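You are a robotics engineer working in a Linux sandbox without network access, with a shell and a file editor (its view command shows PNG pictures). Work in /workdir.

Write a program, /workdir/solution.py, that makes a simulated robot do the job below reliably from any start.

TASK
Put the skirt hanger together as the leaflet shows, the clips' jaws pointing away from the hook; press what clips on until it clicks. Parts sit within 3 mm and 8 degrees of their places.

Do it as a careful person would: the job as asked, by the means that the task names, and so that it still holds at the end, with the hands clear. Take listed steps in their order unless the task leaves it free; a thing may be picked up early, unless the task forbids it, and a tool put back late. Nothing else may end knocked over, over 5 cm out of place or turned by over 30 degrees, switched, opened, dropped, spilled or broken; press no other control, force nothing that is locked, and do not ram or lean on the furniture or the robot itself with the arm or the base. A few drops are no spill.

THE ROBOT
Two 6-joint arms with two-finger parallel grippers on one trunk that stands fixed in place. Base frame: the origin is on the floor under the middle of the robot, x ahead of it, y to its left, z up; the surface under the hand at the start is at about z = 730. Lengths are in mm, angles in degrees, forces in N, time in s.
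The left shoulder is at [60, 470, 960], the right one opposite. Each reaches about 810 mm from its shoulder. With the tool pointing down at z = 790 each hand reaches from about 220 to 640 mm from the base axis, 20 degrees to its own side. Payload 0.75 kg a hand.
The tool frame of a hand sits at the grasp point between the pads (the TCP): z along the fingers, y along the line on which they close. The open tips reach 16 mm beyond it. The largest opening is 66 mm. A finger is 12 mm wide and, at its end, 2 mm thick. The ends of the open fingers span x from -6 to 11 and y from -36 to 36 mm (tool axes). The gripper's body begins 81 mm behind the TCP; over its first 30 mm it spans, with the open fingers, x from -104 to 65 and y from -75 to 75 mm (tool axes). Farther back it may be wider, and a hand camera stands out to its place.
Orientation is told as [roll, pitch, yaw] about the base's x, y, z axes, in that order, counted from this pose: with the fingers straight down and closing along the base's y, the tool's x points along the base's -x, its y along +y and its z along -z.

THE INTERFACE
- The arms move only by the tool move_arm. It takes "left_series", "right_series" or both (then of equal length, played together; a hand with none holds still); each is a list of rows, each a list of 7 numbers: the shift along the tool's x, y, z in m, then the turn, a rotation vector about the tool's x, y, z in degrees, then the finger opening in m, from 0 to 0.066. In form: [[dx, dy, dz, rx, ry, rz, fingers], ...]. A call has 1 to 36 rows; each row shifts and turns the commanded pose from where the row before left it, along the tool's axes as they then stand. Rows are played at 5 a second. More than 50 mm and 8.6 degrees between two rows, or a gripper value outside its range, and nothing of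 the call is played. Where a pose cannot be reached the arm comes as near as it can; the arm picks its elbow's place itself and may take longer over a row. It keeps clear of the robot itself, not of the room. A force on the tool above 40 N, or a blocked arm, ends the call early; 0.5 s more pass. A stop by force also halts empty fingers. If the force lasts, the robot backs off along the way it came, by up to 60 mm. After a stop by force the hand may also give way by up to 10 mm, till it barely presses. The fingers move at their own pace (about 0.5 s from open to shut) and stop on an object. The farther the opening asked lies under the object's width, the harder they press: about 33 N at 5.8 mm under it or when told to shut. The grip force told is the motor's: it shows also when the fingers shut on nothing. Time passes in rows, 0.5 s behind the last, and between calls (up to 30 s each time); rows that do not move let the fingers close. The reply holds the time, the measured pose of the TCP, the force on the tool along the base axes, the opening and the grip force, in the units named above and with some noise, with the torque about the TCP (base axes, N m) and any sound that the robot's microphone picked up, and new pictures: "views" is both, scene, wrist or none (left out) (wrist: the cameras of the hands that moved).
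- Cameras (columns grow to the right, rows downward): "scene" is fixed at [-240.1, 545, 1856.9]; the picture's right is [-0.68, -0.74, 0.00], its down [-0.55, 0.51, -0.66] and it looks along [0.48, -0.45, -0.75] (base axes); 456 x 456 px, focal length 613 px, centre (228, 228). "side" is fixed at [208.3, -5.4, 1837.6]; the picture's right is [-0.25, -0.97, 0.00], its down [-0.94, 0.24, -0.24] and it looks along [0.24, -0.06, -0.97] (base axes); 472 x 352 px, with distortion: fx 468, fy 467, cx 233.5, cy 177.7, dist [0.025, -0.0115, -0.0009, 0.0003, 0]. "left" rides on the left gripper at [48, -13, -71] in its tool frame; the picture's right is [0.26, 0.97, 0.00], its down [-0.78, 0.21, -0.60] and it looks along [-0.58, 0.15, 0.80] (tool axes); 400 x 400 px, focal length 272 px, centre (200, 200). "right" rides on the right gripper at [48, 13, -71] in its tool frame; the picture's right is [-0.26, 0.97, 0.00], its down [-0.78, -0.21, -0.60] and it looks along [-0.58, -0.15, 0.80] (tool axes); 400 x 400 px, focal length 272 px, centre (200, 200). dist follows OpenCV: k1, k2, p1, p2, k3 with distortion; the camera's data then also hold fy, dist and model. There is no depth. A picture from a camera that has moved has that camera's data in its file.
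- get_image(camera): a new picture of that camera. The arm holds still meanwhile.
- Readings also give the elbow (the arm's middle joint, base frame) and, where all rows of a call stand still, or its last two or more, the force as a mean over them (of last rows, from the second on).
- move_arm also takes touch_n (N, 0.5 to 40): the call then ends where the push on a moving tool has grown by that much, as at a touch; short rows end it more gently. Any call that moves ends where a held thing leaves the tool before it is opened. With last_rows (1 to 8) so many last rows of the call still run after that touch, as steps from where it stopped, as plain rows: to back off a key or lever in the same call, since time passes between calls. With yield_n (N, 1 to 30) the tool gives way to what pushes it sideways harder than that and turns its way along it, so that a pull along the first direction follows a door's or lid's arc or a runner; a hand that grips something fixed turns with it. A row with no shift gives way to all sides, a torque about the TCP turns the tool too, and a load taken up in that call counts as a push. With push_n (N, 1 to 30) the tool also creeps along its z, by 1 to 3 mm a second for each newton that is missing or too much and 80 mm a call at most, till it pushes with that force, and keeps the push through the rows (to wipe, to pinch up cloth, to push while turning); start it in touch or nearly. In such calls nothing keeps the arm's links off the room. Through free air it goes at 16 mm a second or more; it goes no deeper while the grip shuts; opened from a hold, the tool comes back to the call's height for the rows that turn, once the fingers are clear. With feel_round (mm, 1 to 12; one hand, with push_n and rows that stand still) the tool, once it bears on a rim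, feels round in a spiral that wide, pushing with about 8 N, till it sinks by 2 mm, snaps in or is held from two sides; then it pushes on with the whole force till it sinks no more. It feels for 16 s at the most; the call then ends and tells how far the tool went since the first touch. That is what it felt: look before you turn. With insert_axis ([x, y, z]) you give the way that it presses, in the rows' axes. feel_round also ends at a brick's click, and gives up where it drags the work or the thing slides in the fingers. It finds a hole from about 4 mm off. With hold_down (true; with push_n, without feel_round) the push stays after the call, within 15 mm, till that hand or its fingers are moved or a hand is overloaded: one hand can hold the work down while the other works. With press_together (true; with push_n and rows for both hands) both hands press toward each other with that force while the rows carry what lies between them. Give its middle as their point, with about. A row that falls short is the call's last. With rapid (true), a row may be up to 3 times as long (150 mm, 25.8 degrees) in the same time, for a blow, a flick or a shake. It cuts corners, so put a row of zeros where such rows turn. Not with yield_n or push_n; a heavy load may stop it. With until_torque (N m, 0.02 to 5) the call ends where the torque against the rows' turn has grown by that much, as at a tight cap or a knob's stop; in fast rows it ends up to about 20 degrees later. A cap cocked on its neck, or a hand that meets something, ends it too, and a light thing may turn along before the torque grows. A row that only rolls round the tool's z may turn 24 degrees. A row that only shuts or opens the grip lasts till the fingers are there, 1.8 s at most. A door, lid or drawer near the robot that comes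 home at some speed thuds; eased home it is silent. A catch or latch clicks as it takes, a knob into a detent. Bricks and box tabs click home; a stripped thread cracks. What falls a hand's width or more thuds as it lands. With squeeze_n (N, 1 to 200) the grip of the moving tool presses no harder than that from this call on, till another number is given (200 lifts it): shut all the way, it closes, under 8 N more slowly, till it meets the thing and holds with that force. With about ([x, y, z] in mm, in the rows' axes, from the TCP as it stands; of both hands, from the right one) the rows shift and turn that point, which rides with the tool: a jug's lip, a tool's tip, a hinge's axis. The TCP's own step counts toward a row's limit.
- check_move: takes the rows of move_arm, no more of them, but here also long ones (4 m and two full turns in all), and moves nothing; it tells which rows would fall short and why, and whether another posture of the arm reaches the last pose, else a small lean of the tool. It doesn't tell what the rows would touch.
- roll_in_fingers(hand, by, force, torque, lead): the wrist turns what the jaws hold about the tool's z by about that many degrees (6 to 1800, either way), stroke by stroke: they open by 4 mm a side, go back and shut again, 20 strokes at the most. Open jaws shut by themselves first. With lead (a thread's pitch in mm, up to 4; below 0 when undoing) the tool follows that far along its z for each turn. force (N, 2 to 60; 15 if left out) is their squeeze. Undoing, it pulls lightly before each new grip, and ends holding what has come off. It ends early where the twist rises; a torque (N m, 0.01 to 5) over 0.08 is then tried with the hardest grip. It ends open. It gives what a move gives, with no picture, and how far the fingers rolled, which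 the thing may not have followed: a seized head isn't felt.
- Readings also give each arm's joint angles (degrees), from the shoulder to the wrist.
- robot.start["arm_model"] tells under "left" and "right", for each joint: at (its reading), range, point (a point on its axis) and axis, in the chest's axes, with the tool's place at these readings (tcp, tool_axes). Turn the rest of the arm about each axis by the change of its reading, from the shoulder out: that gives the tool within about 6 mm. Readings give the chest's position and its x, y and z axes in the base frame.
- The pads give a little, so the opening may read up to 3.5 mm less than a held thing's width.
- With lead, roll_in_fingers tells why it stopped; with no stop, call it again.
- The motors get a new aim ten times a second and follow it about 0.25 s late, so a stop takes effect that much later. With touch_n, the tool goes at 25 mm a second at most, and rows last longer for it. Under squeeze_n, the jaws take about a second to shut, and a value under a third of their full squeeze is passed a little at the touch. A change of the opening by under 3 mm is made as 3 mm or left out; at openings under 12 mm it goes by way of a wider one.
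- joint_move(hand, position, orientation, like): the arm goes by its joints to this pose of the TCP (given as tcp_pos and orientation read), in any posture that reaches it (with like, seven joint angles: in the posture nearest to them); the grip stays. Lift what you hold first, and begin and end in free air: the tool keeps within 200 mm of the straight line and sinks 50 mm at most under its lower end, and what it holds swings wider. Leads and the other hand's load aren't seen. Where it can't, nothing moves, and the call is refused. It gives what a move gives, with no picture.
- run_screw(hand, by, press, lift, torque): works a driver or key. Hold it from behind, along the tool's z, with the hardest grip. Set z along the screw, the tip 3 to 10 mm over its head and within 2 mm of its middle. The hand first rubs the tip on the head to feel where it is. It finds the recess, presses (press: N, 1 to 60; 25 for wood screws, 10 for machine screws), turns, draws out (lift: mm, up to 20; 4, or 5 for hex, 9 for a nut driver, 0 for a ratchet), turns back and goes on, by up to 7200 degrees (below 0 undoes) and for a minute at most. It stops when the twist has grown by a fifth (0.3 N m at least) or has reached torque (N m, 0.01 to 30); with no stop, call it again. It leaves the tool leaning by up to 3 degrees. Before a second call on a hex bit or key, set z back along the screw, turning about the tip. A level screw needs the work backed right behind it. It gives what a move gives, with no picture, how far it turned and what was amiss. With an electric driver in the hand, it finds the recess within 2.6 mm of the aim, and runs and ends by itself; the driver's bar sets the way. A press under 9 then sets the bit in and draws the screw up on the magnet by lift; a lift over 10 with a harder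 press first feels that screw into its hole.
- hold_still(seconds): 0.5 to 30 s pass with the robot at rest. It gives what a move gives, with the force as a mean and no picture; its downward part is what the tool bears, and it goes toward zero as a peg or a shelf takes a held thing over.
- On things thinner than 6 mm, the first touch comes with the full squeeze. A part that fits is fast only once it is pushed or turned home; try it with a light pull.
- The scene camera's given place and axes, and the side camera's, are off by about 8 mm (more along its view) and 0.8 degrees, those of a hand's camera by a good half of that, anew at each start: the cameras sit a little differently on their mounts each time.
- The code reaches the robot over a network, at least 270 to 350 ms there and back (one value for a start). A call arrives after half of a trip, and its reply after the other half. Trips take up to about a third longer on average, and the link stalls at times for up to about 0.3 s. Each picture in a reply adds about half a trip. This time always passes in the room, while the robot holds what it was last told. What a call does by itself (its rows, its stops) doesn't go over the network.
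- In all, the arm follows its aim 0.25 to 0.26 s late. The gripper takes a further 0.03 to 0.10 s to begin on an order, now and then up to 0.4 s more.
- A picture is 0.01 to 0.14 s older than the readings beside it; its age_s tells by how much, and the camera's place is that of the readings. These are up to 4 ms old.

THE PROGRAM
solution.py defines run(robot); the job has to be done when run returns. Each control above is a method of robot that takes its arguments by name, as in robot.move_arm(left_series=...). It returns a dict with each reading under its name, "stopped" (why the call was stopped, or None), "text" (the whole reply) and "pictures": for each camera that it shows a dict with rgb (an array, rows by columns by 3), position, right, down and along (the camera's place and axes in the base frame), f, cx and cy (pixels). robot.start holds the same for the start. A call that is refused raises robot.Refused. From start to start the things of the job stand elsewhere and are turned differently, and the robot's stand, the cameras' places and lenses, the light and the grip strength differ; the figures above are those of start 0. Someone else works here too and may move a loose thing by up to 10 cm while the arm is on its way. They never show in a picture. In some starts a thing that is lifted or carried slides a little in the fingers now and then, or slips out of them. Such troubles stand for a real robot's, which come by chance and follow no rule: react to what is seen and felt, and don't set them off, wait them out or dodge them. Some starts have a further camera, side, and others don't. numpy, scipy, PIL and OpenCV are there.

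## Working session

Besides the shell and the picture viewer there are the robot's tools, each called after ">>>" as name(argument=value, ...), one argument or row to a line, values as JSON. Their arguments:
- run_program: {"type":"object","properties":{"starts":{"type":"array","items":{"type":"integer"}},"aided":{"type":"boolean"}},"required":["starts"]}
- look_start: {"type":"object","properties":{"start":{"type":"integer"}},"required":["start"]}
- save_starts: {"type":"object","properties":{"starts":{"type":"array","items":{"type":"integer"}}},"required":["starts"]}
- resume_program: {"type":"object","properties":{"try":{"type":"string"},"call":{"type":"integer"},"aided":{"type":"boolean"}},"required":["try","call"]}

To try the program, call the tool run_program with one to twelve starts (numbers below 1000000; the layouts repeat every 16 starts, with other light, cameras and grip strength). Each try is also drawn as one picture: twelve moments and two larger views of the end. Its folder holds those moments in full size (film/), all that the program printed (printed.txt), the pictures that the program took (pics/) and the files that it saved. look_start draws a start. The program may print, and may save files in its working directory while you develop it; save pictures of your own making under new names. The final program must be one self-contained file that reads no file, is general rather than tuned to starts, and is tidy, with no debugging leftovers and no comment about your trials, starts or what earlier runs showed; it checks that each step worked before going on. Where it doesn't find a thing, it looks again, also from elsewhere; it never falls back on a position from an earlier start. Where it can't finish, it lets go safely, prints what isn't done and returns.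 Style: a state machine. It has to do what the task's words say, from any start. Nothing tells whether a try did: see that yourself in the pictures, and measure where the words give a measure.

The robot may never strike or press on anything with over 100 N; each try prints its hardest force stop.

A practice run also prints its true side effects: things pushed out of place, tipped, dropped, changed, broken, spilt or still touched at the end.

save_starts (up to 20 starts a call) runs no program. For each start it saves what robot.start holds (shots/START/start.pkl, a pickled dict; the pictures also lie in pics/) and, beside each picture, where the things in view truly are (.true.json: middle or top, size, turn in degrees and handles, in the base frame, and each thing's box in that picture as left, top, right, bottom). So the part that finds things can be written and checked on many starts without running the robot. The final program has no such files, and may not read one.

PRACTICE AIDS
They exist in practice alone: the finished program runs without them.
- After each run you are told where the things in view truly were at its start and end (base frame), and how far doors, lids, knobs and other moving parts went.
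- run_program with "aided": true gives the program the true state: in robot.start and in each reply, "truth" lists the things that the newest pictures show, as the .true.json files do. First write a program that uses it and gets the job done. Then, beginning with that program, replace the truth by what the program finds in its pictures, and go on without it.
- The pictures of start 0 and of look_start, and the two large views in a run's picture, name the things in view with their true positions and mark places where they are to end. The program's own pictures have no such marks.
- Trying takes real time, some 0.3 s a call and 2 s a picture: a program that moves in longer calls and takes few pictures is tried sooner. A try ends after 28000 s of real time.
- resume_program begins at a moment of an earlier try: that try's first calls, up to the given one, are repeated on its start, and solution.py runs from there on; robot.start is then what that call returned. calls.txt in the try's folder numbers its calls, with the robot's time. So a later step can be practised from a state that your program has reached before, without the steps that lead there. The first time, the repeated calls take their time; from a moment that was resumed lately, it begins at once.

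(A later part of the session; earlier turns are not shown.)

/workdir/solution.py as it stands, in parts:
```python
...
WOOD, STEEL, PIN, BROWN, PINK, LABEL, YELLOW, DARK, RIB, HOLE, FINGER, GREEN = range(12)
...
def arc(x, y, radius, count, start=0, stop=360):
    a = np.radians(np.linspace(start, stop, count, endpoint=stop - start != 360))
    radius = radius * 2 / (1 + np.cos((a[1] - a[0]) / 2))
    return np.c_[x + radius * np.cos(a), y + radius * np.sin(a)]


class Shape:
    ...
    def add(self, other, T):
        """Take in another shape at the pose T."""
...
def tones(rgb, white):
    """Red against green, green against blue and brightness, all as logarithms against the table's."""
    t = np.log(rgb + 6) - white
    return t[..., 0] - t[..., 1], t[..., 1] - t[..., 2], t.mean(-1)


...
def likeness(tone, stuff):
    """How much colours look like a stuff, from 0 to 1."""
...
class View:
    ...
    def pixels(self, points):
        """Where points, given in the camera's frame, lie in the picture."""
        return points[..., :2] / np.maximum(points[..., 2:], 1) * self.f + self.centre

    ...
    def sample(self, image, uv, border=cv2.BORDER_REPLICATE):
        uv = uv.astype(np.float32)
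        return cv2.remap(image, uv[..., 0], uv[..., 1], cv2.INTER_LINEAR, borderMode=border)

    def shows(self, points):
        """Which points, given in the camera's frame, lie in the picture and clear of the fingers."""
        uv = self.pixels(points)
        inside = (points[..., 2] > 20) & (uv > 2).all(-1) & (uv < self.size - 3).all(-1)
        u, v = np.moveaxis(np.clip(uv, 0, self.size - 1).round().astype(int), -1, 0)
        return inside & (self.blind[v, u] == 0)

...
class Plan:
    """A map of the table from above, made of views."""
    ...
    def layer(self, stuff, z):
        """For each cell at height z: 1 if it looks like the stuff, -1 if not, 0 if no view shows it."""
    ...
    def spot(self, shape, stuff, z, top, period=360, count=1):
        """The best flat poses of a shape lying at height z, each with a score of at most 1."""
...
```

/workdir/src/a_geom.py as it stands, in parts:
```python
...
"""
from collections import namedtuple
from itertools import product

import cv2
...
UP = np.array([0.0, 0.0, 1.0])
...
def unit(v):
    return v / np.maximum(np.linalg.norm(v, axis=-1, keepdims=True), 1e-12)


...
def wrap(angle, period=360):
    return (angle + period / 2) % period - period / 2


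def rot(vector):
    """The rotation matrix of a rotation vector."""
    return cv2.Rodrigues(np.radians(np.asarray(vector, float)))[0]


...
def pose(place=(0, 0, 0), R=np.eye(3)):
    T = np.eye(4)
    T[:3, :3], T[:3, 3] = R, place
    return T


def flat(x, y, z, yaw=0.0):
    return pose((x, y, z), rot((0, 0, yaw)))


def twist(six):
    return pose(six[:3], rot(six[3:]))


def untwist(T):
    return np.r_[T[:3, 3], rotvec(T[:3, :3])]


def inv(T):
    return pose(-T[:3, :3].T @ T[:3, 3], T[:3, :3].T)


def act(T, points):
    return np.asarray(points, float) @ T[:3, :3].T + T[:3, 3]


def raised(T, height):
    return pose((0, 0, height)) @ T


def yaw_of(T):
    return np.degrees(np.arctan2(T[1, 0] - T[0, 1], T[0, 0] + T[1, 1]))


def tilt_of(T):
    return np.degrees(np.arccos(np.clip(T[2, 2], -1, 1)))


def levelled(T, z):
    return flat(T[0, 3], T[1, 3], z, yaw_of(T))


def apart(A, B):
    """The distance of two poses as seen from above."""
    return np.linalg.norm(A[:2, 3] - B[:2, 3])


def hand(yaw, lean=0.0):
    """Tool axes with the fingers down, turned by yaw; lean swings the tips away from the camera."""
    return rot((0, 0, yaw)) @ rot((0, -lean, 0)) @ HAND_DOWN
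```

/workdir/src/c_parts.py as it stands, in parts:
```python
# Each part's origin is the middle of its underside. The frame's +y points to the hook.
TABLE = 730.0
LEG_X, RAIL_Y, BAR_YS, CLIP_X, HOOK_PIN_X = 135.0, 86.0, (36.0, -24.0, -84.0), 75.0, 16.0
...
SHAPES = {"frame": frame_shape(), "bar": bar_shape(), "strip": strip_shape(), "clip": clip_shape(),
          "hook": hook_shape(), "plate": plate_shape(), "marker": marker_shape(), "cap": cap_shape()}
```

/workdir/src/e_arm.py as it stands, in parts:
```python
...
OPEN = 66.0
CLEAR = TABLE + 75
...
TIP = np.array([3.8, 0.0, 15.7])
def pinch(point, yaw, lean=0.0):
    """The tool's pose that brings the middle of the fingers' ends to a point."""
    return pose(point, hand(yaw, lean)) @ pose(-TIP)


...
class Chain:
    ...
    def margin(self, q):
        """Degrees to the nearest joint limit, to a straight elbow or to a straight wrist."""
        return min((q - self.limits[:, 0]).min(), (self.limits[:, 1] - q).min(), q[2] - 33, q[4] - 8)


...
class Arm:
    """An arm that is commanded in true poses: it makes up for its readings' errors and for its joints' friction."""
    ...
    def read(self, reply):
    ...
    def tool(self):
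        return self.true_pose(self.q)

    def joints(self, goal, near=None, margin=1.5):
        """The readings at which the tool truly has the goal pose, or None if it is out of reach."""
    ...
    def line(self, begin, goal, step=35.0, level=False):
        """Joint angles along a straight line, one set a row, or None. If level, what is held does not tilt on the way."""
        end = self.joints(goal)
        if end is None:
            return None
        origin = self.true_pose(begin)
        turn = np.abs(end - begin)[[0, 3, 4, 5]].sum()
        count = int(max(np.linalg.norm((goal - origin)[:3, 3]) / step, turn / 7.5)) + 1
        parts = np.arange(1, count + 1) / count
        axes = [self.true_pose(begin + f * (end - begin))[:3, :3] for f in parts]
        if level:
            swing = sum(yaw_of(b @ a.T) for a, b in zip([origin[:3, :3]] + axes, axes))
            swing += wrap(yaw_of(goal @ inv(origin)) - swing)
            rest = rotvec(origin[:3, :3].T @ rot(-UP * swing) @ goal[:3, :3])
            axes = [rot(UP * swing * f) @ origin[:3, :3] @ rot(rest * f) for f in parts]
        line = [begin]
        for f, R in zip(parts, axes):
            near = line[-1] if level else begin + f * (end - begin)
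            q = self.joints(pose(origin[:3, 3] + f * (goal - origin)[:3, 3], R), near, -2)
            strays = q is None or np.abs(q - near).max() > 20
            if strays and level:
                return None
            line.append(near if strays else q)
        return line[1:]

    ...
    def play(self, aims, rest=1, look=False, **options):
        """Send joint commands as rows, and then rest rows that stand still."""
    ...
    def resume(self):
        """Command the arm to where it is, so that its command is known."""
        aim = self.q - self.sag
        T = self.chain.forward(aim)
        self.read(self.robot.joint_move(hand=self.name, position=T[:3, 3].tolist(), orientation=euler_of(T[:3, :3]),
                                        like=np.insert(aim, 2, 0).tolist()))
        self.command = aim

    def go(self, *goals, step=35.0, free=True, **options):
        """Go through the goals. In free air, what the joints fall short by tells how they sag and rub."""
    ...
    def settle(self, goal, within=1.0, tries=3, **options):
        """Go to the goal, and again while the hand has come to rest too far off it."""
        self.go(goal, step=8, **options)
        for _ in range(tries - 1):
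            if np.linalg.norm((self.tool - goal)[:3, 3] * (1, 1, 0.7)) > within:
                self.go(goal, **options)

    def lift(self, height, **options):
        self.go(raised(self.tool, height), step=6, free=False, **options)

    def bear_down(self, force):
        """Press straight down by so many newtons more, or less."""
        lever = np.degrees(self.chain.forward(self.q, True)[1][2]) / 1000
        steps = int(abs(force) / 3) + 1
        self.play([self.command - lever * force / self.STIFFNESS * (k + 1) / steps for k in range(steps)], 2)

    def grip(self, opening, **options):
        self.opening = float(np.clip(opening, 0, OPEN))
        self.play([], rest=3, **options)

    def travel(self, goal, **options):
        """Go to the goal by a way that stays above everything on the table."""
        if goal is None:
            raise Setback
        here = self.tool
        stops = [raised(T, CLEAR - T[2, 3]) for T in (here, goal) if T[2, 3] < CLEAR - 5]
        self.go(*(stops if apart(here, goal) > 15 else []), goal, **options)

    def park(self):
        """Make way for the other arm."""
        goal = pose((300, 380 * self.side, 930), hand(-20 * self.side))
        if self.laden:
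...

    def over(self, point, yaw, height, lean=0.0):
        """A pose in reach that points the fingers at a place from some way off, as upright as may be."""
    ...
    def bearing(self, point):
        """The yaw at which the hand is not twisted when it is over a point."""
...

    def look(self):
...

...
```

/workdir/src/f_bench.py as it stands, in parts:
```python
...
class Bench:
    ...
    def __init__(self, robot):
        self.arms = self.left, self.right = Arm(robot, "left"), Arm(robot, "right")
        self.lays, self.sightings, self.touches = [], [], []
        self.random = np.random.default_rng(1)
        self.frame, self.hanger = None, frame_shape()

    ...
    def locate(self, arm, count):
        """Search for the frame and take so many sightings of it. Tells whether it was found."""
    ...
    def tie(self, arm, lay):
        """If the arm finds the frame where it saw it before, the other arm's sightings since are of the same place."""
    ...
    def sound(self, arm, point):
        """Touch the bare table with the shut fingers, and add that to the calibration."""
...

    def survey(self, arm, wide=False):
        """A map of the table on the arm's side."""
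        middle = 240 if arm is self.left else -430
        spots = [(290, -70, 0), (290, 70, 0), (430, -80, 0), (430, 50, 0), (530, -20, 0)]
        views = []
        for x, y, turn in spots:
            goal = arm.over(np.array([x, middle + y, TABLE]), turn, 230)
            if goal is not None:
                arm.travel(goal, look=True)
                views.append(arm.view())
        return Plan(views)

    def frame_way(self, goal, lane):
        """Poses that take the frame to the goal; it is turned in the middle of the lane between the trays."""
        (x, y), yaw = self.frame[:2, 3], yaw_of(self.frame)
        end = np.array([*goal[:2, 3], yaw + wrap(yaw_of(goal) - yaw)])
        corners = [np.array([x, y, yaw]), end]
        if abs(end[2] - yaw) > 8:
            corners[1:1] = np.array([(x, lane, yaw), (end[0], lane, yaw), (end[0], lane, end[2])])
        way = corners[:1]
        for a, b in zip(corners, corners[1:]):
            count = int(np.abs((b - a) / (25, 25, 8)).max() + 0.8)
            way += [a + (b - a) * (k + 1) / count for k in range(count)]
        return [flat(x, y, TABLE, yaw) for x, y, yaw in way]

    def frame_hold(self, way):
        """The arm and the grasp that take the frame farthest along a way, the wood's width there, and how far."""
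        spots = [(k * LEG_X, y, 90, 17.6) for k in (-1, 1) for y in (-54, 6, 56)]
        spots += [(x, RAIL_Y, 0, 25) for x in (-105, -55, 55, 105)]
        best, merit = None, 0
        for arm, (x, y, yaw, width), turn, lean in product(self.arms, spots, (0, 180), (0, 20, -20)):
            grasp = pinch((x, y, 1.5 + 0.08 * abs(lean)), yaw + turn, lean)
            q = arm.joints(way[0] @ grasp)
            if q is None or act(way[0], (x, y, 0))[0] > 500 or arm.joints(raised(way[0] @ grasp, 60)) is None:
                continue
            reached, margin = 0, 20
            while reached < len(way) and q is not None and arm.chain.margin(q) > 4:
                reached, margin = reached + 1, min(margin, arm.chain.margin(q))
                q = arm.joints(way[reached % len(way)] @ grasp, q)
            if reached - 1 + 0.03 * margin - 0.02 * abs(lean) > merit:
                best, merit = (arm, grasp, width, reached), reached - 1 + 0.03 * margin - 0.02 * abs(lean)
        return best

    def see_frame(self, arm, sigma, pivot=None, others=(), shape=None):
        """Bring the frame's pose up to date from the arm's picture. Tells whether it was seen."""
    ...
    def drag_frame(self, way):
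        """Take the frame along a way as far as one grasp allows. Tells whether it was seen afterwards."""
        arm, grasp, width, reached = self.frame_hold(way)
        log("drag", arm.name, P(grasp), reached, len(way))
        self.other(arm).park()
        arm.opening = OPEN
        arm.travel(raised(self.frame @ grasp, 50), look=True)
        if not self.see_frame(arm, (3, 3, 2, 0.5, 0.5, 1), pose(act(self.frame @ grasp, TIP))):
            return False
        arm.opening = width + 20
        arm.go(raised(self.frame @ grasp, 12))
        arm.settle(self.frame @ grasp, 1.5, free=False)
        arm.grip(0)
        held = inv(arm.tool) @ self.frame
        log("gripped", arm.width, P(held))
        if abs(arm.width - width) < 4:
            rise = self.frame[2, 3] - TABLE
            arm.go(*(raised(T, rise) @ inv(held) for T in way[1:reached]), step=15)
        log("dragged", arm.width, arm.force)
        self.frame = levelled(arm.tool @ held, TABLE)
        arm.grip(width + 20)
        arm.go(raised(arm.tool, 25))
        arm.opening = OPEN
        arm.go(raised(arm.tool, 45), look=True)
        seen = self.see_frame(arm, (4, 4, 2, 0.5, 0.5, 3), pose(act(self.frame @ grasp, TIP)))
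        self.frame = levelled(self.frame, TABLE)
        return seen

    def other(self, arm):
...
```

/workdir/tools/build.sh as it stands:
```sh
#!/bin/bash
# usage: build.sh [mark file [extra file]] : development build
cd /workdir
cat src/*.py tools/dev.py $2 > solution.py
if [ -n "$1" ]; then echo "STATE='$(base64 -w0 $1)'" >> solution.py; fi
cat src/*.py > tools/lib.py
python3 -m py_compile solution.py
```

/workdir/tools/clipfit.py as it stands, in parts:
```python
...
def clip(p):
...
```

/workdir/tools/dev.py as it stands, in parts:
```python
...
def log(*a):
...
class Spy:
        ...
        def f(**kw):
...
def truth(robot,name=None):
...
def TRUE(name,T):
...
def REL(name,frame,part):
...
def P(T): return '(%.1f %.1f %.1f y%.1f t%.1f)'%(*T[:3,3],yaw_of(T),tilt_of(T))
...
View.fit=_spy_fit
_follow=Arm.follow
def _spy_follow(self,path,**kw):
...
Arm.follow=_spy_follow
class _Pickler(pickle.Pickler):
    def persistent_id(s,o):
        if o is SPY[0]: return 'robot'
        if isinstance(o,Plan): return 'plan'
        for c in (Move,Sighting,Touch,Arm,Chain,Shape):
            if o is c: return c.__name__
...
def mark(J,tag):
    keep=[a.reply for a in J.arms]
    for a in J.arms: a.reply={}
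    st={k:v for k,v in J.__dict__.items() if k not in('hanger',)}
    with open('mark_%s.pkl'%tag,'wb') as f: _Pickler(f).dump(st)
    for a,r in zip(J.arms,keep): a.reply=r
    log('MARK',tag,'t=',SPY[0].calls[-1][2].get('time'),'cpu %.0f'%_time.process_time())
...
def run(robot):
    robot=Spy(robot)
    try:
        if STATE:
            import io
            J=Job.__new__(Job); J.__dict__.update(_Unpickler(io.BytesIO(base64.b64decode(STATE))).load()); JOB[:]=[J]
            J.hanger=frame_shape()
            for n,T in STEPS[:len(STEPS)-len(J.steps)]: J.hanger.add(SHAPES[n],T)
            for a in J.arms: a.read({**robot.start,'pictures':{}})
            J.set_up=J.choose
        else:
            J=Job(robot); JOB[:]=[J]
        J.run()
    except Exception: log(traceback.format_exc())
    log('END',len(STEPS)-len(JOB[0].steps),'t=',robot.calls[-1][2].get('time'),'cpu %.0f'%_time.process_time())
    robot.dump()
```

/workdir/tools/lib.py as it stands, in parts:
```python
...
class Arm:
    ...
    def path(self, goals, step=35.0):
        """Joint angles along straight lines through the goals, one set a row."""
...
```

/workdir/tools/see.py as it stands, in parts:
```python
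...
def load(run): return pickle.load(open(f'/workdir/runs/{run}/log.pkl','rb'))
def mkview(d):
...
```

```bash
cd /workdir && sed -i 's/R), near, -2)/R), near, 0)/' src/e_arm.py && cat > src/g_job.py <<'E'
# ---------------------------------------------------------------------------- the job

# stuff, lying, top: what a part looks like, at what height it is laid out, and how tall it is.
# period: the turn after which it is the same again.
# point, yaw, width: where and how turned the fingers' ends take it, and how wide it is there.
# ahead: how far the hand moves toward its camera's side to look straight down on what has to fit.
# aside, high: how far sideways, and how high over the table, the part is held to see the seat past it.
# rim: how high above its seat the part is when it just touches what it goes onto.
# button: where it is pressed if it clips on.
Kind = namedtuple("Kind", "stuff lying top period point yaw width ahead aside high rim button")
KINDS = {"bar": Kind(STEEL, TRAY + 8, 5.4, 180, (0, 0, -1.5), 0, 11.8, 106, 18, 38, 13.1, None),
         "strip": Kind(BROWN, TRAY + 8, 8.8, 180, (0, 0, 2.5), 90, 18, -28, 22, 32, 7.4, (0, 0, 8.8)),
         "clip": Kind(PINK, TRAY, 16, 360, (0, 0.9, 4), 0, 47, -20, 0, 30, 10.5, (0, 10.5, 17.5)),
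         "hook": Kind(DARK, TRAY + 8, 6, 360, (0, -43, 1.5), 90, 54, -28, 0, 32, 13.4, None),
         "plate": Kind(BROWN, TRAY, 8.6, 180, (0, 0, 2.5), 0, 23.8, -16, 25, 32, 7.4, (0, 0, 8.6)),
         "marker": Kind(YELLOW, TRAY, 15.9, 180, (0, 0, 7), 90, 25.4, -22, 0, 30, 11, (0, 0, 15.9)),
         "cap": Kind(DARK, TRAY, 12.8, 30, (0, 0, 5), 0, 17.8, -25, 0, 30, 7.8, (0, 0, 12.8))}

# The leaflet's steps: each part and its seat on the frame.
STEPS = ([("bar", flat(0, y, 7.6)) for y in BAR_YS]
         + [("strip", flat(k * LEG_X, BAR_YS[1], 13)) for k in (1, -1)]
         + [("clip", flat(k * CLIP_X, y - 10.5, 2.5)) for y in BAR_YS for k in (-1, 1)]
         + [("hook", flat(0, RAIL_Y + 43, 7.8)), ("plate", flat(0, RAIL_Y, 13.8)), ("marker", flat(0, 114, 2.8))]
         + [("cap", flat(k * LEG_X, RAIL_Y, 7.8)) for k in (-1, 1)])

# Where on the frame one hand lays a part down for the other.
STAGES = {"bar": flat(0, -54, 7.6), "strip": flat(-111, BAR_YS[1], 13)}

Move = namedtuple("Move", "cost arm source grasp target final")


class Job(Bench):
    """The state machine: each state is a method that returns the next one."""
    PATIENCE = 200  # states for one step

    def __init__(self, robot):
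        super().__init__(robot)
        self.steps = list(STEPS)
        self.loose = {name: [] for name in KINDS}
        self.checkpoint = self.set_up
        self.move = self.lane = self.home = None
        self.part = self.origin = self.held = self.appears = self.taken = None
        self.askew = False
        self.effort = self.looks = self.tries = self.pushes = 0

    def run(self):
        state = self.set_up
        while state:
            log("STATE", state.__name__, self.steps[0][0] if self.steps else "")
            self.effort += 1
            try:
                state = self.give_up() if self.effort > self.PATIENCE else state()
            except (Setback, self.robot.Refused):
                log("SETBACK", traceback.format_exc().split("\n")[3::3])
                state = self.recover

    @property
    def name(self):
        return self.steps[0][0]

    @property
    def kind(self):
        return KINDS[self.name]

    @property
    def shape(self):
        return SHAPES[self.name]

    @property
    def arm(self):
        return self.move.arm

    @property
    def target(self):
        return self.frame @ self.move.target

    @property
    def placed(self):
        return [(name, self.frame @ seat) for name, seat in STEPS[:-len(self.steps)]]

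    # ------------------------------------------------------------------------ getting ready

    def set_up(self):
        """Calibrate the arms in turn, until both have seen the frame in one place."""
        lays = {}
        for arm in self.arms:
            arm.resume()
        for arm in (self.right, self.left) * 3:
            if arm in lays and self.tie(arm, lays[arm]):
                self.checkpoint = self.map_table
                return self.map_table
            if not self.locate(arm, 2 if arm in lays else 6):
                break
            lays[arm] = len(self.lays) - 1
        self.effort += 60
        return self.set_up

    def map_table(self):
        """Find the parts, and a place between the trays where both arms reach the frame."""
        right, left = self.survey(self.right, -430), self.survey(self.left, 240)
        rims = [end(Plan.Y[(plan.layer(GREEN, TRAY) > 0.5).sum(1) > 50, 0], initial=limit)
                for plan, end, limit in ((right, np.max, -420), (left, np.min, 220))]
        self.lane = np.mean(rims)
        self.home = flat(370, np.clip(-110, rims[0] + 175, rims[1] - 168), TABLE, -90)
        for name, kind in KINDS.items():
            count = sum(n == name for n, _ in STEPS)
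            found = (left if name in STAGES else right).spot(SHAPES[name], kind.stuff, kind.lying, kind.top,
                                                             kind.period, count)
            self.loose[name] = sorted((T for score, T in found if score > 0.3), key=lambda T: -apart(T, self.home))
            log(name, [(round(float(s), 2), P(T)) for s, T in found])
        self.checkpoint = self.find_frame
        return self.bring_frame

    def find_frame(self):
        arm = self.other(self.arm) if self.right.laden or self.left.laden else self.arms[self.effort % 2]
        if self.locate(arm, 2):
            return self.bring_frame
        self.effort += 40
        return self.find_frame

    def bring_frame(self):
        """Drag the frame to its place, unless the held part's target is still in reach."""
        laden = self.right.laden or self.left.laden
        if laden and self.reaches(self.arm, self.arm.tool, self.target @ self.move.grasp):
            return self.carry
        slack = 3 if self.touches and not laden else 1
        if apart(self.frame, self.home) > 10 * slack or abs(wrap(yaw_of(self.frame) - yaw_of(self.home))) > 5 * slack:
            return self.bring_frame if self.drag_frame(self.frame_way(self.home, self.lane)) else self.find_frame
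        return self.carry if laden else self.search if self.move else self.touch_table

    def touch_table(self):
        """Feel how high the table is for each hand."""
        for arm in self.arms:
            self.other(arm).park()
            point = act(self.frame, (-70 * arm.side, 0, 0))
            arm.opening = OPEN
            arm.travel(arm.over(point, arm.bearing(point), 90), look=True)
            if not self.see_frame(arm, (3, 3, 2, 0.5, 0.5, 1)):
                return self.find_frame
            for x, y in ((-95, -40), (-40, 30)):
                self.sound(arm, act(levelled(self.frame, TABLE), (x * arm.side, y, 0)))
            log("error", arm.error)
        self.checkpoint, self.effort = self.search, 0
        mark(self, "ready")
        return self.choose

    # ------------------------------------------------------------------------ taking a part

    def reaches(self, arm, start, goal):
        """Tells whether the arm can carry a part from one pose of its tool to another without tilting it."""
        begin, end = (raised(T, CLEAR + 10 - T[2, 3]) for T in (start, goal))
        return (arm.joints(goal) is not None and arm.joints(begin) is not None
                and arm.line(arm.joints(begin), end, level=True) is not None)

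    def best_move(self, arm, source, target, final):
        """The easiest way for an arm to take the part from a pose to a place on the frame, or None."""
        kind, moves = self.kind, []
        spins = [flat(0, 0, 0, spin) for spin in range(0, 360, kind.period)]
        for turn, lean in product((0, 180)[:1 + (len(spins) < 3)], (0, 8, -8, 16, -16, 24, -24, 32)):
            grasp = pinch(kind.point, kind.yaw + turn, lean)

            def strains(poses, base):
                qs = [(T, arm.joints(base @ T @ grasp)) for T in poses]
                return [(T, 2 * max(0, 12 - arm.chain.margin(q)) + 0.02 * abs(q[5])) for T, q in qs if q is not None]

            ends = strains([target @ spin for spin in spins], self.frame)
            for (start, a), (goal, b) in product(strains([source @ spin for spin in spins], np.eye(4)), ends):
                cramped = 4 * max(0, 5 - self.room(start @ grasp))
                moves.append(Move(abs(lean) + a + b + cramped, arm, start, grasp, goal, final))
        moves.sort(key=lambda m: m.cost)
        return next((m for m in moves if self.reaches(arm, m.source @ m.grasp, self.frame @ m.target @ m.grasp)), None)

    def route(self, source):
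        """The first move on the part's easiest way to its seat, or None."""
        seat, stage, moves = self.steps[0][1], STAGES.get(self.name), []
        for arm in self.arms:
            moves.append(self.best_move(arm, source, seat, True))
            if stage is not None and apart(source, self.frame @ stage) > 30:
                first = self.best_move(arm, source, stage, False)
                second = first and self.best_move(self.other(arm), self.frame @ stage, seat, True)
                moves.append(second and first._replace(cost=12 + 0.2 * first.cost + second.cost))
        return min(filter(None, moves), key=lambda m: m.cost, default=None)

    def room(self, tool):
        """How far the fingers may stand off the part on each side before they meet another loose part."""
        near = [act(inv(tool) @ T, SHAPES[name].points) for name, poses in self.loose.items() for T in poses
                if 10 < apart(T, tool) < 120]
        x, y, z = np.vstack(near + [np.zeros((0, 3))]).T
        up = TIP[2] - z
        beside = (up > -2) & (x > -3 - 0.36 * up) & (x < 11 + 0.2 * up)
        return (np.abs(y) - 2.1 - 0.44 * up)[beside].min(initial=99) - self.kind.width / 2

    def choose(self):
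        """Decide which part is next, which hand takes it and how."""
        if not self.steps:
            return self.finish
        loose, grasp = self.loose[self.name], pinch(self.kind.point, self.kind.yaw)
        loose[:] = sorted(loose, key=lambda T: min(5, self.room(T @ grasp)))
        while loose:
            self.part = loose.pop()
            move = self.route(self.part)
            if move:
                self.move = move
                log("move", self.arm.name, self.move.cost, P(self.move.source), P(self.move.grasp), self.move.final)
                return self.inspect
        return self.search

    def lookout(self, tool, aside=0.0):
        """The tool's pose shifted so that the camera looks straight down on the part's place, as far as it reaches."""
        along = unit(tool[:3, 0] * (1, 1, 0))
        ahead = self.kind.ahead - 36 * (tool[:3, 2] @ along)
        goals = (pose(along * shift + np.cross(along, UP) * aside * self.arm.side) @ tool
                 for shift in (ahead, 0.6 * ahead, 0))
        return next((T for T in goals if self.arm.joints(T, margin=3) is not None), tool)

    def support(self, view, part):
        """The height of the flat place that the part lies on, or None if it lies askew."""
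        ring = act(inv(view.camera) @ levelled(part, TRAY), np.c_[arc(0, 0, 35, 24), np.zeros(24)])
        green = likeness(tones(view.sample(view.rgb, view.pixels(ring)[None])[0], view.white), GREEN)
        if green[view.shows(ring)].sum() > 0.3 * view.shows(ring).sum():
            heights = [TRAY, self.kind.lying]
        else:
            heights = [TABLE, self.frame[2, 3] + STAGES.get(self.name, np.eye(4))[2, 3]]
        height = min(heights, key=lambda z: abs(z - part[2, 3]))
        return height if abs(height - part[2, 3]) < 4 and tilt_of(part) < 5 else None

    def inspect(self):
        """Find the part's exact pose from near by."""
        arm, part = self.arm, self.move.source
        self.other(arm).park()
        arm.opening = OPEN
        for _ in range(3):
            arm.travel(self.lookout(raised(levelled(part, part[2, 3]) @ self.move.grasp, 32)), look=True)
            view, pivot, others = arm.view(), pose(act(part, self.kind.point)), [(self.hanger, self.frame)]
            guesses = [part, part @ flat(0, 0, 0, 180)][:1 + (self.name == "clip")]
            fits = [view.fit(self.shape, T, (5, 5, 3, 0.7, 0.7, 4), pivot, others) for T in guesses]
            if max(fit.share for fit in fits) < 0.7:
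                fits += [view.fit(self.shape, T, (8, 8, 6, 7, 7, 8), pivot, others) for T in guesses]
            fit = max(fits, key=lambda f: f.share)
            log("inspect", [f.share for f in fits], fit.seen, P(fit.pose), TRUE(self.name, fit.pose))
            if fit.share < 0.55 or self.is_placed(fit.pose):
                return self.choose
            if self.kind.period > 90 and abs(yaw_of(inv(part) @ fit.pose)) > 25:
                self.loose[self.name].append(fit.pose)
                return self.choose
            near, height = apart(fit.pose, part) < 6, self.support(view, fit.pose)
            part, self.askew = fit.pose, height is None
            if not self.askew:
                part = view.fit(self.shape, levelled(part, height), (2, 2, 0.1, 0.1, 0.1, 1),
                                pose(act(arm.tool, (30, 0, 45))), others).pose
            log("level", P(part), height)
            if near:
                break
        self.part = part
        if self.origin is None:
            self.origin = levelled(part, part[2, 3])
        return self.pick

    def is_placed(self, part):
        return any(name == self.name and apart(T, part) < 12 for name, T in self.placed)

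    def pick(self):
        """Take the part, and note how it sits in the fingers."""
        arm, kind, grasp = self.arm, self.kind, self.move.grasp
        goal = self.part @ grasp
        arm.opening = min(OPEN, kind.width + 2 * np.clip(self.room(goal) - 1.5, 3.5, 7.5))
        arm.go(raised(goal, 25), step=20)
        arm.settle(raised(goal, kind.top - kind.point[2] + 4), 1.5)
        arm.settle(goal, 1.3, free=False)
        log("at", untwist(inv(goal) @ arm.tool), arm.force, arm.opening)
        if arm.tool[2, 3] > goal[2, 3] + 3.5:
            log("HIGH")
            return self.recover
        arm.grip(0, look=True)
        log("grip", arm.width, arm.force)
        if abs(arm.width - kind.width) > 3.5:
            log("WIDTH", arm.width)
            return self.recover
        off = untwist(pose(-TIP) @ inv(arm.tool) @ goal @ pose(TIP))
        part = arm.tool @ pose(TIP) @ twist(off * (1, 0, 1, 0, 1, 0)) @ pose(-TIP) @ inv(grasp)
        self.appears = inv(arm.tool) @ part
        for _ in range(2):
            fit = self.fit_held(self.appears)
            self.appears = inv(arm.tool) @ fit.pose
        if self.name == "clip" and self.fit_held(self.appears @ flat(0, 1.8, 0, 180), 2).share > fit.share:
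            log("FLIPPED")
            return self.recover
        off = untwist(pose(-TIP) @ self.appears @ inv(part) @ arm.tool @ pose(TIP))
        log("appears", off, fit.share)
        self.held = flat(*TIP, off[5]) @ pose(-TIP) @ inv(arm.tool) @ part
        self.taken = self.held, self.appears
        self.tries = self.looks = self.pushes = 0
        arm.laden, arm.heard = True, ""
        arm.lift(25)
        return self.set_aside if self.askew else self.carry

    def fit_held(self, guess, slack=1.0):
        arm = self.arm
        return arm.view().fit(self.shape, arm.tool @ guess, np.array((1.5, 0.5, 1.5, 0.4, 1.5, 0.5)) * slack,
                              arm.tool @ pose(TIP))

    def see_held(self):
        """Tells whether the part is in the hand, and takes note of how far it has slid since it was taken."""
        arm = self.arm
        if arm.width < self.kind.width - 5:
            return False
        fit = self.fit_held(self.appears)
        if fit.share < 0.7:
            fit = max(fit, self.fit_held(self.appears, 4), key=lambda f: f.share)
        if fit.share < 0.45:
            log("UNSEEN", fit.share)
            self.askew = True
            return True
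        self.appears = inv(arm.tool) @ fit.pose
        sight = pose(TIP - 3 * UP, rot((0, -27, 0)))
        slide = untwist(inv(sight) @ self.appears @ inv(self.taken[1]) @ sight)
        log("held", fit.share, fit.seen, slide, arm.width)
        slide *= np.abs(slide) > (0.7, 0.7, 2, 1.5, 0.8, 1)
        if slide.any():
            log("SLID", slide)
        self.held = sight @ twist(slide) @ inv(sight) @ self.taken[0]
        return True

    def search(self):
        """Look for the part: first around where it was last, then over each third of the table."""
        kind, rounds = self.kind, self.looks % 4
        self.looks += 1
        if rounds == 0 and self.move:
            plan = self.look_around(self.arm, self.part[:3, 3])
        else:
            sides = [(self.right, -430), (self.right, -160), (self.left, 240)]
            plan = self.survey(*sides[::-1 if self.name in STAGES else 1][rounds - 1])
            self.effort += 10
        known = self.loose[self.name]
        found = [hit for z in (TABLE, kind.lying) for hit in plan.spot(self.shape, kind.stuff, z, kind.top, kind.period, 9)]
        fresh = []
        for score, T in sorted(found, key=lambda hit: -hit[0]):
            if score > 0.3 and not self.is_placed(T) and all(apart(T, K) > 15 for K in known + fresh):
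                fresh.append(T)
                log("found", score, P(T))
        known += fresh[:3][::-1]
        return self.choose

    # ------------------------------------------------------------------------ putting it in its place

    def over_target(self, height, offset=np.eye(4)):
        return raised(self.target @ offset, height) @ inv(self.held)

    def standing(self):
        """The held part's pose in its target's frame, taken at the fingers."""
        point = pose((*self.kind.point[:2], 0))
        return untwist(inv(self.target @ point) @ self.arm.tool @ self.held @ point)

    def carry(self):
        """Bring the part near its place, and look at both."""
        arm = self.arm
        self.other(arm).park()
        goal = self.lookout(self.over_target(self.kind.high - self.move.target[2, 3]), self.kind.aside)
        if apart(arm.tool, self.over_target(0)) < 20:
            arm.go(goal, step=12, look=True, free=False)
        else:
            arm.travel(goal, look=True)
        if not self.see_held():
            return self.dropped
        pivot, others = pose(act(arm.tool, (30, 0, 40))), [(self.shape, arm.tool @ self.held)]
        if not any(self.see_frame(arm, (s, s, 0.3, 0.15, 0.15, s / 2.5), pivot, others) for s in (4, 9)):
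            return self.find_frame
        if self.name not in ("clip", "marker"):
            others += [(SHAPES[name], T) for name, T in self.placed]
            self.see_frame(arm, (1, 1, 0.1, 0.07, 0.07, 0.4), pivot, others, SHAPES["frame"])
        if apart(goal, self.lookout(self.over_target(0), self.kind.aside)) > 12:
            return self.carry
        return self.lay_down if not self.move.final else self.set_aside if self.askew else self.insert

    def set_aside(self):
        """Choose a flat place for the part, so that it can be taken anew."""
        place = STAGES.get(self.name, inv(self.frame) @ self.origin)
        for spin in (0, 180, 90, 270)[:2 if self.name in STAGES else 4]:
            target = place @ flat(0, 0, 0, spin)
            if self.reaches(self.arm, self.arm.tool, self.frame @ target @ inv(self.held)):
                self.move = self.move._replace(target=target, final=False)
                return self.carry if self.name in STAGES else self.lay_down
        self.askew, self.tries = False, 0
        return self.carry

    def lay_down(self):
        arm = self.arm
        if self.name in STAGES:
            arm.go(self.over_target(self.kind.high - self.move.target[2, 3]))
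        else:
            arm.travel(self.over_target(20))
        arm.settle(self.over_target(15), 2)
        arm.go(self.over_target(-1), step=4, free=False)
        log("laid", self.standing())
        self.part = self.target
        self.let_go(12)
        self.loose[self.name].append(self.target)
        return self.choose

    def insert(self):
        """Lower the part onto its seat. Each further try aims a little farther off."""
        arm, kind = self.arm, self.kind
        spread = min(1.3, 0.25 * max(0, self.tries - 1))
        offset = flat(*self.random.normal(size=2) * spread, 0, self.random.normal() * 0.25 * spread)
        reach = np.ptp(self.shape.points, axis=0).max() / 2
        arm.go(self.over_target(kind.high - self.move.target[2, 3], offset), step=20)
        for _ in range(6):
            arm.go(self.over_target(kind.rim + 3, offset), step=6)
            miss = self.standing() - untwist(offset)
            if np.hypot(miss[0], miss[1]) + reach * np.radians(abs(miss[5])) < 0.9:
                break
        log("hover", self.standing(), HOVER(self))
        arm.go(self.over_target(kind.rim - 6, offset), step=1.5, free=False)
        log("probe", self.standing(), arm.force)
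        if self.standing()[2] < kind.rim - 2:
            arm.go(self.over_target(-2, offset), step=2, free=False)
            log("down", self.standing(), arm.force)
            if self.standing()[2] < 3.5:
                log("IN", self.name, self.tries)
                return self.press
        self.tries += 1
        arm.lift(kind.high - self.move.target[2, 3] - self.standing()[2], look=True)
        if not self.see_held():
            return self.dropped
        return self.carry if self.tries < 12 else self.set_aside

    def press_on(self, limit):
        """Press ever harder, until it clicks or the force has reached the limit."""
        arm, command = self.arm, self.arm.command
        for _ in range(round(limit / 6)):
            if not self.clicked():
                arm.bear_down(6)
                log("press", self.standing(), arm.force)
        arm.play([command])

    def clicked(self):
        return "snap" in self.arm.heard or "click" in self.arm.heard

    def press(self):
        self.part = self.target
        self.press_on(6 if self.kind.button is None else 24)
        self.let_go(7)
        return self.check

    def push_home(self):
        """Press on the part with the tips of the shut fingers."""
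        arm = self.arm
        self.pushes += 1
        goal = self.target @ pose(self.kind.button, self.move.grasp[:3, :3]) @ pose(-TIP)
        arm.opening = 0
        arm.go(raised(goal, 20))
        arm.settle(raised(goal, 6), 1.2)
        arm.go(goal, step=2, free=False)
        self.press_on(24 + 6 * self.pushes)
        arm.lift(20)
        arm.opening = OPEN
        return self.check

    def let_go(self, play):
        arm = self.arm
        arm.laden = False
        arm.grip(arm.width + play)
        arm.lift(20)
        arm.opening = OPEN

    def check(self):
        """See that the part is on its seat, and that it has clicked if it clips on."""
        arm = self.arm
        arm.go(self.lookout(raised(self.target @ self.move.grasp, 32)), look=True)
        pivot = pose(act(arm.tool, (30, 0, 45)))
        if not any(self.see_frame(arm, (s, s, 0.3, 0.15, 0.15, s / 2.5), pivot, [(self.shape, self.target)])
                   for s in (3, 9)):
            self.locate(arm, 2)
            arm.travel(raised(self.target @ self.move.grasp, 32))
            return self.check
        fit = arm.view().fit(self.shape, self.target, (2, 2, 2, 1, 1, 2), pivot)
        off = untwist(inv(self.target) @ fit.pose)
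        log("CHECK", self.name, fit.share, off, TRUE(self.name, self.target), TRUE("frame", self.frame))
        if not self.clicked() and (fit.share < 0.5 or np.hypot(off[0], off[1]) > 3 or off[2] > 4.5):
            self.part = self.target
            return self.search
        if self.kind.button is not None and not self.clicked():
            return self.push_home if self.pushes < 3 else self.search
        self.hanger.add(self.shape, self.steps.pop(0)[1])
        self.origin, self.effort = None, 0
        mark(self, len(STEPS) - len(self.steps))
        return self.choose

    # ------------------------------------------------------------------------ setbacks and the end

    def dropped(self):
        """The fingers have lost the part."""
        log("DROPPED", P(self.arm.tool @ self.held))
        self.part = levelled(self.arm.tool @ self.held, TRAY)
        self.let_go(self.kind.width + 10)
        return self.check if self.move.final and apart(self.part, self.target) < 10 else self.search

    def recover(self):
        """Get the hands clear after a stop or a bad grasp, and go on from what they hold."""
        for arm in self.arms:
            if not arm.laden and arm.tool[2, 3] < CLEAR - 20:
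                arm.grip(arm.width + 8)
                arm.lift(30)
            if not arm.laden:
                arm.opening = OPEN
        if not (self.left.laden or self.right.laden):
            return self.checkpoint
        self.arm.grip(0, look=True)
        if not self.see_held():
            return self.dropped
        self.arm.lift(max(5, CLEAR - self.arm.tool[2, 3]))
        return self.bring_frame

    def give_up(self):
        """Put down what is held, and tell what is left to do."""
        print("Not done:", ", ".join(name for name, _ in self.steps))
        for arm in self.arms:
            with suppress(Setback, self.robot.Refused):
                if arm.laden:
                    arm.travel(self.origin @ inv(self.held), free=False)
            with suppress(Setback, self.robot.Refused):
                arm.laden = False
                arm.grip(arm.width + 15)
                arm.park()

    def finish(self):
        self.checkpoint = self.finish
        for arm in self.arms:
            arm.park()
        print("The hanger is assembled.")


def run(robot):
    Job(robot).run()


E
python3 - <<'E'
s=open('/workdir/src/a_geom.py').read()
s=s.replace("from collections import namedtuple\n","from collections import namedtuple\nfrom contextlib import suppress\n")
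open('/workdir/src/a_geom.py','w').write(s)
s=open('/workdir/src/c_parts.py').read()
s=s.replace("TABLE = 730.0","TABLE, TRAY = 730.0, 735.0")
open('/workdir/src/c_parts.py','w').write(s)
s=open('/workdir/src/f_bench.py').read()
s=s.replace('''        self.arms = self.left, self.right =''','''        self.robot = robot
        self.arms = self.left, self.right =''')
a=s.index('    def survey(self'); b=s.index('    def frame_way')
s=s[:a]+'''    def map_from(self, arm, goals):
        self.other(arm).park()
        views = []
        for goal in goals:
            if goal is not None:
                arm.travel(goal, look=True)
                views.append(arm.view())
        return Plan(views)

    def survey(self, arm, middle):
        """A map of a third of the table."""
        spots = ((290, -70), (290, 70), (430, -80), (430, 50), (530, -20))
        return self.map_from(arm, [arm.over(np.array([x, middle + y, TABLE]), 0, 230) for x, y in spots])

    def look_around(self, arm, point):
        """A map of the table around a point."""
        yaws = arm.bearing(point) + np.array([-50, 50])
        return self.map_from(arm, [arm.over(point - rot(UP * yaw) @ (-25, 0, 0), yaw, 150) for yaw in yaws])

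'''+s[b:]
s=s.replace('''        for arm, (x, y, yaw, width), turn, lean in product(self.arms, spots, (0, 180), (0, 20, -20)):''','''        free = [arm for arm in self.arms if not arm.laden]
        for arm, (x, y, yaw, width), turn, lean in product(free, spots, (0, 180), (0, 20, -20)):''')
s=s.replace('''        arm, grasp, width, reached = self.frame_hold(way)
''','''        hold = self.frame_hold(way)
        if hold is None:
            return False
        arm, grasp, width, reached = hold
''')
s=s.replace('''        arm.grip(0)
        held = inv(arm.tool) @ self.frame
''','''        if arm.tool[2, 3] > (self.frame @ grasp)[2, 3] + 3.5:
            raise Setback
        arm.grip(0)
        held = inv(arm.tool) @ self.frame
''')
s=s.replace("        arm.go(raised(arm.tool, 25))\n","        arm.lift(25)\n")
open('/workdir/src/f_bench.py','w').write(s)
s=open('/workdir/tools/dev.py').read()
a=s.index('_follow=Arm.follow'); b=s.index('class _Pickler')
s=s[:a]+'''def HOVER(J):
    if not truth(SPY[0]): return ''
    J.arm.look(); return REL(J.name,J.frame,J.arm.tool@J.held)
'''+s[b:]
s=s.replace("if k not in('hanger',)}","if k not in('hanger','checkpoint')}")
s=s.replace("            J.set_up=J.choose\n","            J.set_up=J.choose; J.checkpoint=J.search\n")
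open('/workdir/tools/dev.py','w').write(s)
E
grep -n "look_around" -A4 src/f_bench.py | head; tools/build.sh; python3 -m pyflakes solution.py 2>/dev/null | head
```

```text
161:    def look_around(self, arm, point):
162-        """A map of the table around a point."""
163-        yaws = arm.bearing(point) + np.array([-50, 50])
164-        return self.map_from(arm, [arm.over(point - rot(UP * yaw) @ (-25, 0, 0), yaw, 150) for yaw in yaws])
165-
```

```bash
cd /workdir && python3 - <<'E'
s=open('src/f_bench.py').read()
s=s.replace("arm.over(point - rot(UP * yaw) @ (-25, 0, 0), yaw, 150)","arm.over(point - rot(UP * yaw) @ (30, 0, 0), yaw, 170)")
open('src/f_bench.py','w').write(s)
s=open('src/g_job.py').read()
def rep(a,b):
    global s
    assert s.count(a)==1,(a,s.count(a))
    s=s.replace(a,b)
rep('''            if max(fit.share for fit in fits) < 0.7:
                fits += [view.fit(self.shape, T, (8, 8, 6, 7, 7, 8), pivot, others) for T in guesses]
            fit = max(fits, key=lambda f: f.share)
''','''            fit = max(fits, key=lambda f: f.share)
            for T in guesses * (fit.share < 0.7):
                tilted = view.fit(self.shape, T, (8, 8, 6, 7, 7, 8), pivot, others)
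                fit = tilted if tilted.share > fit.share + 0.15 else fit
''')
rep('''log("inspect", [f.share for f in fits], fit.seen''','''log("inspect", [f.share for f in fits], fit.share, fit.seen''')
rep("guesses * (fit.share < 0.7)","guesses if fit.share < 0.7 else ()")
rep('''                return self.choose
            if self.kind.period > 90''','''                return self.choose
            if self.move.final and self.pushes < 3 and self.sits(fit):
                return self.check
            if self.kind.period > 90''')
rep("self.origin = levelled(part, part[2, 3])","self.origin = levelled(part, height or TRAY)")
rep('''        arm.laden, arm.heard = True, ""
''','''        self.left.heard = self.right.heard = ""
        arm.laden = True
''')
rep('''        return "snap" in self.arm.heard or "click" in self.arm.heard
''','''        return any(sound in arm.heard for arm in self.arms for sound in ("snap", "click"))

    def sits(self, fit):
        """Tells whether a part that is seen lies on its target."""
        off = untwist(inv(self.target) @ fit.pose)
        return fit.share > 0.5 and np.hypot(off[0], off[1]) < 3 and off[2] < 4.5 and tilt_of(fit.pose) < 4
''')
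rep('''        off = untwist(inv(self.target) @ fit.pose)
        log("CHECK", self.name, fit.share, off, TRUE(self.name, self.target), TRUE("frame", self.frame))
        if not self.clicked() and (fit.share < 0.5 or np.hypot(off[0], off[1]) > 3 or off[2] > 4.5):
''','''        log("CHECK", self.name, fit.share, untwist(inv(self.target) @ fit.pose), TRUE(self.name, self.target))
        if not (self.clicked() or self.sits(fit)):
''')
rep('''        self.origin, self.effort = None, 0
''','''        self.origin, self.effort, self.pushes = None, 0, 0
        self.left.heard = self.right.heard = ""
''')
rep('''        if apart(goal, self.lookout(self.over_target(0), self.kind.aside)) > 12:
''','''        if apart(expected, self.target) > 12:
''')
rep('''        arm = self.arm
        self.other(arm).park()
        goal = self.lookout(self.over''','''        arm, expected = self.arm, self.target
        self.other(arm).park()
        goal = self.lookout(self.over''')
rep('''                    arm.travel(self.origin @ inv(self.held), free=False)
''','''                    arm.go(raised(arm.tool, TABLE - (arm.tool @ self.held)[2, 3]), step=5, free=False, touch_n=8)
''')
open('src/g_job.py','w').write(s)
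s=open('tools/dev.py').read()
s=s.replace("J=Job.__new__(Job); J.__dict__.update(","J=Job.__new__(Job); J.__dict__.update(robot=robot,origin=None,askew=False,effort=0,looks=0,pushes=0); J.__dict__.update(")
s=s.replace("for a in J.arms: a.read(","for a in J.arms: a.laden=False; a.read(")
open('tools/dev.py','w').write(s)
E
tools/build.sh runs/024_start0/mark_5.pkl; sed -n 236,241p runs/024_start0/calls.txt | cut -c1-200
python3 - <<'E'
import sys
sys.path.insert(0,'/workdir/tools')
from see import *
calls,DATA,V,F=load('024_start0')
for d in V:
    if d['n'] in (240,246,248):
        v=mkview(d); f=[f for f in F if V[f['view']] is d and f['shape']=='clip']
        if not f: continue
        T=f[0]['guess']
        print(d['n'],[round(v.fit(SHAPES['clip'],T@flat(0,0,0,a),(5,5,3,.7,.7,4)).share,2) for a in (0,180)])
E
```

```text
236 542.3 s move_arm
237 544.3 s move_arm
238 545.7 s move_arm
239 549.5 s move_arm
240 554.4 s move_arm
241 556.0 s move_arm
240 [np.float64(0.99), np.float64(0.49)]
246 [np.float64(0.91), np.float64(0.42)]
246 [np.float64(0.91), np.float64(0.39)]
248 [np.float64(0.88), np.float64(0.38)]
248 [np.float64(0.88), np.float64(0.38)]
```

>>> resume_program(
  try="024_start0",
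  call=238,
  aided=true,
)

```text
start 0: the program ran to its end; ended at 588 s after 21 calls; force stops 0; side effects: none; picture: runs/025_start0/film.png
truly, at the start (base frame, mm): hanger frame middle [410.0, -50.0, 741.0], turned -90.0 degrees; clip bar middle [450.0, 180.0, 748.0], turned 0.0 degrees; clip bar middle [450.0, 223.0, 748.0], turned 0.0 degrees; clip bar middle [450.0, 266.0, 748.0], turned 0.0 degrees; side strip middle [450.0, 310.0, 747.0], turned -90.0 degrees; side strip middle [450.0, 356.0, 747.0], turned -90.0 degrees; skirt clip middle [335.0, -321.0, 745.0], turned -86.0 degrees; skirt clip middle [335.0, -394.0, 745.0], turned -95.0 degrees; skirt clip middle [335.0, -470.0, 745.0], turned -88.0 degrees; skirt clip middle [413.0, -321.0, 745.0], turned -86.0 degrees; skirt clip middle [413.0, -394.0, 745.0], turned -95.0 degrees; skirt clip middle [413.0, -470.0, 745.0], turned -88.0 degrees; hanger hook middle [534.0, -340.0, 746.0], turned -90.0 degrees; head plate middle [472.0, -455.0, 739.0], turned -90.0 degrees; size marker middle [523.0, -455.0, 743.0], turned -90.0 degrees; corner cap middle [575.0, -425.0, 742.0], turned 0.0 degrees
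truly, at the end (base frame, mm): hanger frame middle [392.0, -93.0, 741.0], turned -91.0 degrees; clip bar middle [428.0, -94.0, 743.0], turned 89.0 degrees; clip bar middle [368.0, -93.0, 743.0], turned 89.0 degrees; clip bar middle [308.0, -92.0, 743.0], turned 89.0 degrees; side strip middle [366.0, -228.0, 749.0], turned 89.0 degrees; side strip middle [370.0, 42.0, 749.0], turned -91.0 degrees; skirt clip middle [335.0, -321.0, 745.0], turned -86.0 degrees; skirt clip middle [335.0, -394.0, 745.0], turned -95.0 degrees; skirt clip middle [335.0, -470.0, 745.0], turned -88.0 degrees; skirt clip middle [419.0, -18.0, 743.0], turned -90.0 degrees; skirt clip middle [413.0, -394.0, 745.0], turned -95.0 degrees; skirt clip middle [413.0, -470.0, 745.0], turned -88.0 degrees; hanger hook middle [534.0, -340.0, 746.0], turned -90.0 degrees; head plate middle [472.0, -455.0, 739.0], turned -90.0 degrees; size marker middle [523.0, -455.0, 743.0], turned -90.0 degrees; corner cap middle [575.0, -425.0, 742.0], turned 0.0 degrees
```

```bash
cd /workdir && cat runs/025_start0/out.txt | cut -c1-220
```

```text
#0 STATE choose clip
#0 move right 10.42 (404.0 -314.0 735.0 y-87.3 t0.0) (-1.6 0.9 20.1 y180.0 t172.0) True
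#0 STATE inspect clip
#2 inspect [0.77, 0.45] 0.77 190.76 (407.2 -315.0 737.3 y-85.4 t0.8) true(413 -321 735 y-86 t0)
#2 level (407.0 -313.8 735.1 y-85.1 t0.0) 735.0
#2 STATE pick clip
#5 at [ 0.7   0.62  0.66 -0.06  0.05  0.25] [-0.1  1.   2.3] 62.0
#6 grip 46.8 [-0.4  0.1  3.7]
#6 appears [ 2.13 -0.04 -2.97  0.23  1.26 -0.23] 0.79
#7 STATE carry clip
#8 held 0.87 166.59 [ 0.08 -0.04  0.37  0.08  0.48  0.12] 46.8
#8 see frame right 416.8 0.76 [-1.35  1.71 -0.22 -0.24  0.27  0.32]
#8 STATE insert clip
#11 hover [-0.02 -0.11 12.55 -0.04  0.13 -0.16] bias(0.5 -0.4 -0.2 y-0.2)
#12 probe [-1.15  0.55  5.92  0.07  0.12 -0.1 ] [-7.2 -9.5  2.3]
#13 down [-2.77  0.67  3.26  0.38  0.4  -0.08] [-1.1 -0.7  5.2]
#13 IN clip 0
#13 STATE press clip
#14 press [-2.93  0.89  3.08  0.39  0.53  0.32] [ 0.4 -0.4 13.7]
#15 press [-2.79  0.78  2.97  0.38  0.43  0.32] [-2.6 -3.  18. ]
#16 press [-2.32  0.7   0.93  0.59  0.33  0.67] [ 1.1  1.6 20.2]
#17      t=581.7 move_arm   {'heard': 'snap'}
#17 press [ 0.6  -0.15 -1.65  0.28 -0.37  0.53] [-0.2 -0.9 27.2]
#20 STATE check clip
#21 see frame right 523.04 0.71 [-0.01 -0.79  0.11  0.16 -0.18 -0.11]
#21 CHECK clip 0.91 [ 1.79 -0.59  1.76  0.42 -1.58  0.74] true(419 -18 733 y-90 t0)
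#21 Traceback (most recent call last):
  File "solution.py", line 1720, in run
    J.run()
    ~~~~~^^
  File "solution.py", line 1141, in run
    state = self.give_up() if self.effort > self.PATIENCE else state()
                                                               ~~~~~^^
  File "solution.py", line 1584, in check
    mark(self, len(STEPS) - len(self.steps))
    ~~~~^^^^^^^^^^^^^^^^^^^^^^^^^^^^^^^^^^^^
  File "solution.py", line 1704, in mark
    with open('mark_%s.pkl'%tag,'wb') as f: _Pickler(f).dump(st)
                                            ~~~~~~~~~~~~~~~~^^^^
_pickle.PicklingError: Can't pickle <class '<run_path>.Job'>: import of module '<run_path>' failed

#21 END 6 t= 587.7 cpu 1
```

```bash
cd /workdir && sed -i "s/if k not in('hanger','checkpoint')}/if k not in('hanger','checkpoint','set_up')}/" tools/dev.py && tools/build.sh runs/024_start0/mark_5.pkl
```

```text
(no output)
```

>>> resume_program(
  try="024_start0",
  call=238,
  aided=true,
)

```text
start 0: the program ran to its end; ended at 1186 s after 270 calls; force stops 0; side effects: none; picture: runs/026_start0/film.png
truly, at the start (base frame, mm): hanger frame middle [410.0, -50.0, 741.0], turned -90.0 degrees; clip bar middle [450.0, 180.0, 748.0], turned 0.0 degrees; clip bar middle [450.0, 223.0, 748.0], turned 0.0 degrees; clip bar middle [450.0, 266.0, 748.0], turned 0.0 degrees; side strip middle [450.0, 310.0, 747.0], turned -90.0 degrees; side strip middle [450.0, 356.0, 747.0], turned -90.0 degrees; skirt clip middle [335.0, -321.0, 745.0], turned -86.0 degrees; skirt clip middle [335.0, -394.0, 745.0], turned -95.0 degrees; skirt clip middle [335.0, -470.0, 745.0], turned -88.0 degrees; skirt clip middle [413.0, -321.0, 745.0], turned -86.0 degrees; skirt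 clip middle [413.0, -394.0, 745.0], turned -95.0 degrees; skirt clip middle [413.0, -470.0, 745.0], turned -88.0 degrees; hanger hook middle [534.0, -340.0, 746.0], turned -90.0 degrees; head plate middle [472.0, -455.0, 739.0], turned -90.0 degrees; size marker middle [523.0, -455.0, 743.0], turned -90.0 degrees; corner cap middle [575.0, -425.0, 742.0], turned 0.0 degrees
truly, at the end (base frame, mm): hanger frame middle [395.0, -96.0, 741.0], turned -90.0 degrees; clip bar middle [430.0, -96.0, 743.0], turned 90.0 degrees; clip bar middle [370.0, -96.0, 743.0], turned 90.0 degrees; clip bar middle [311.0, -96.0, 743.0], turned 90.0 degrees; side strip middle [370.0, -231.0, 749.0], turned 90.0 degrees; side strip middle [371.0, 39.0, 749.0], turned -90.0 degrees; skirt clip middle [420.0, -171.0, 743.0], turned -91.0 degrees; skirt clip middle [360.0, -170.0, 743.0], turned -91.0 degrees; skirt clip middle [300.0, -170.0, 743.0], turned -91.0 degrees; skirt clip middle [421.0, -21.0, 743.0], turned -90.0 degrees; skirt clip middle [361.0, -20.0, 743.0], turned -91.0 degrees; skirt clip middle [301.0, -20.0, 743.0], turned -91.0 degrees; hanger hook middle [525.0, -96.0, 741.0], turned -91.0 degrees; head plate middle [472.0, -455.0, 739.0], turned -90.0 degrees; size marker middle [523.0, -455.0, 743.0], turned -90.0 degrees; corner cap middle [575.0, -425.0, 742.0], turned 0.0 degrees
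Not done: hook, plate, marker, cap, cap
```

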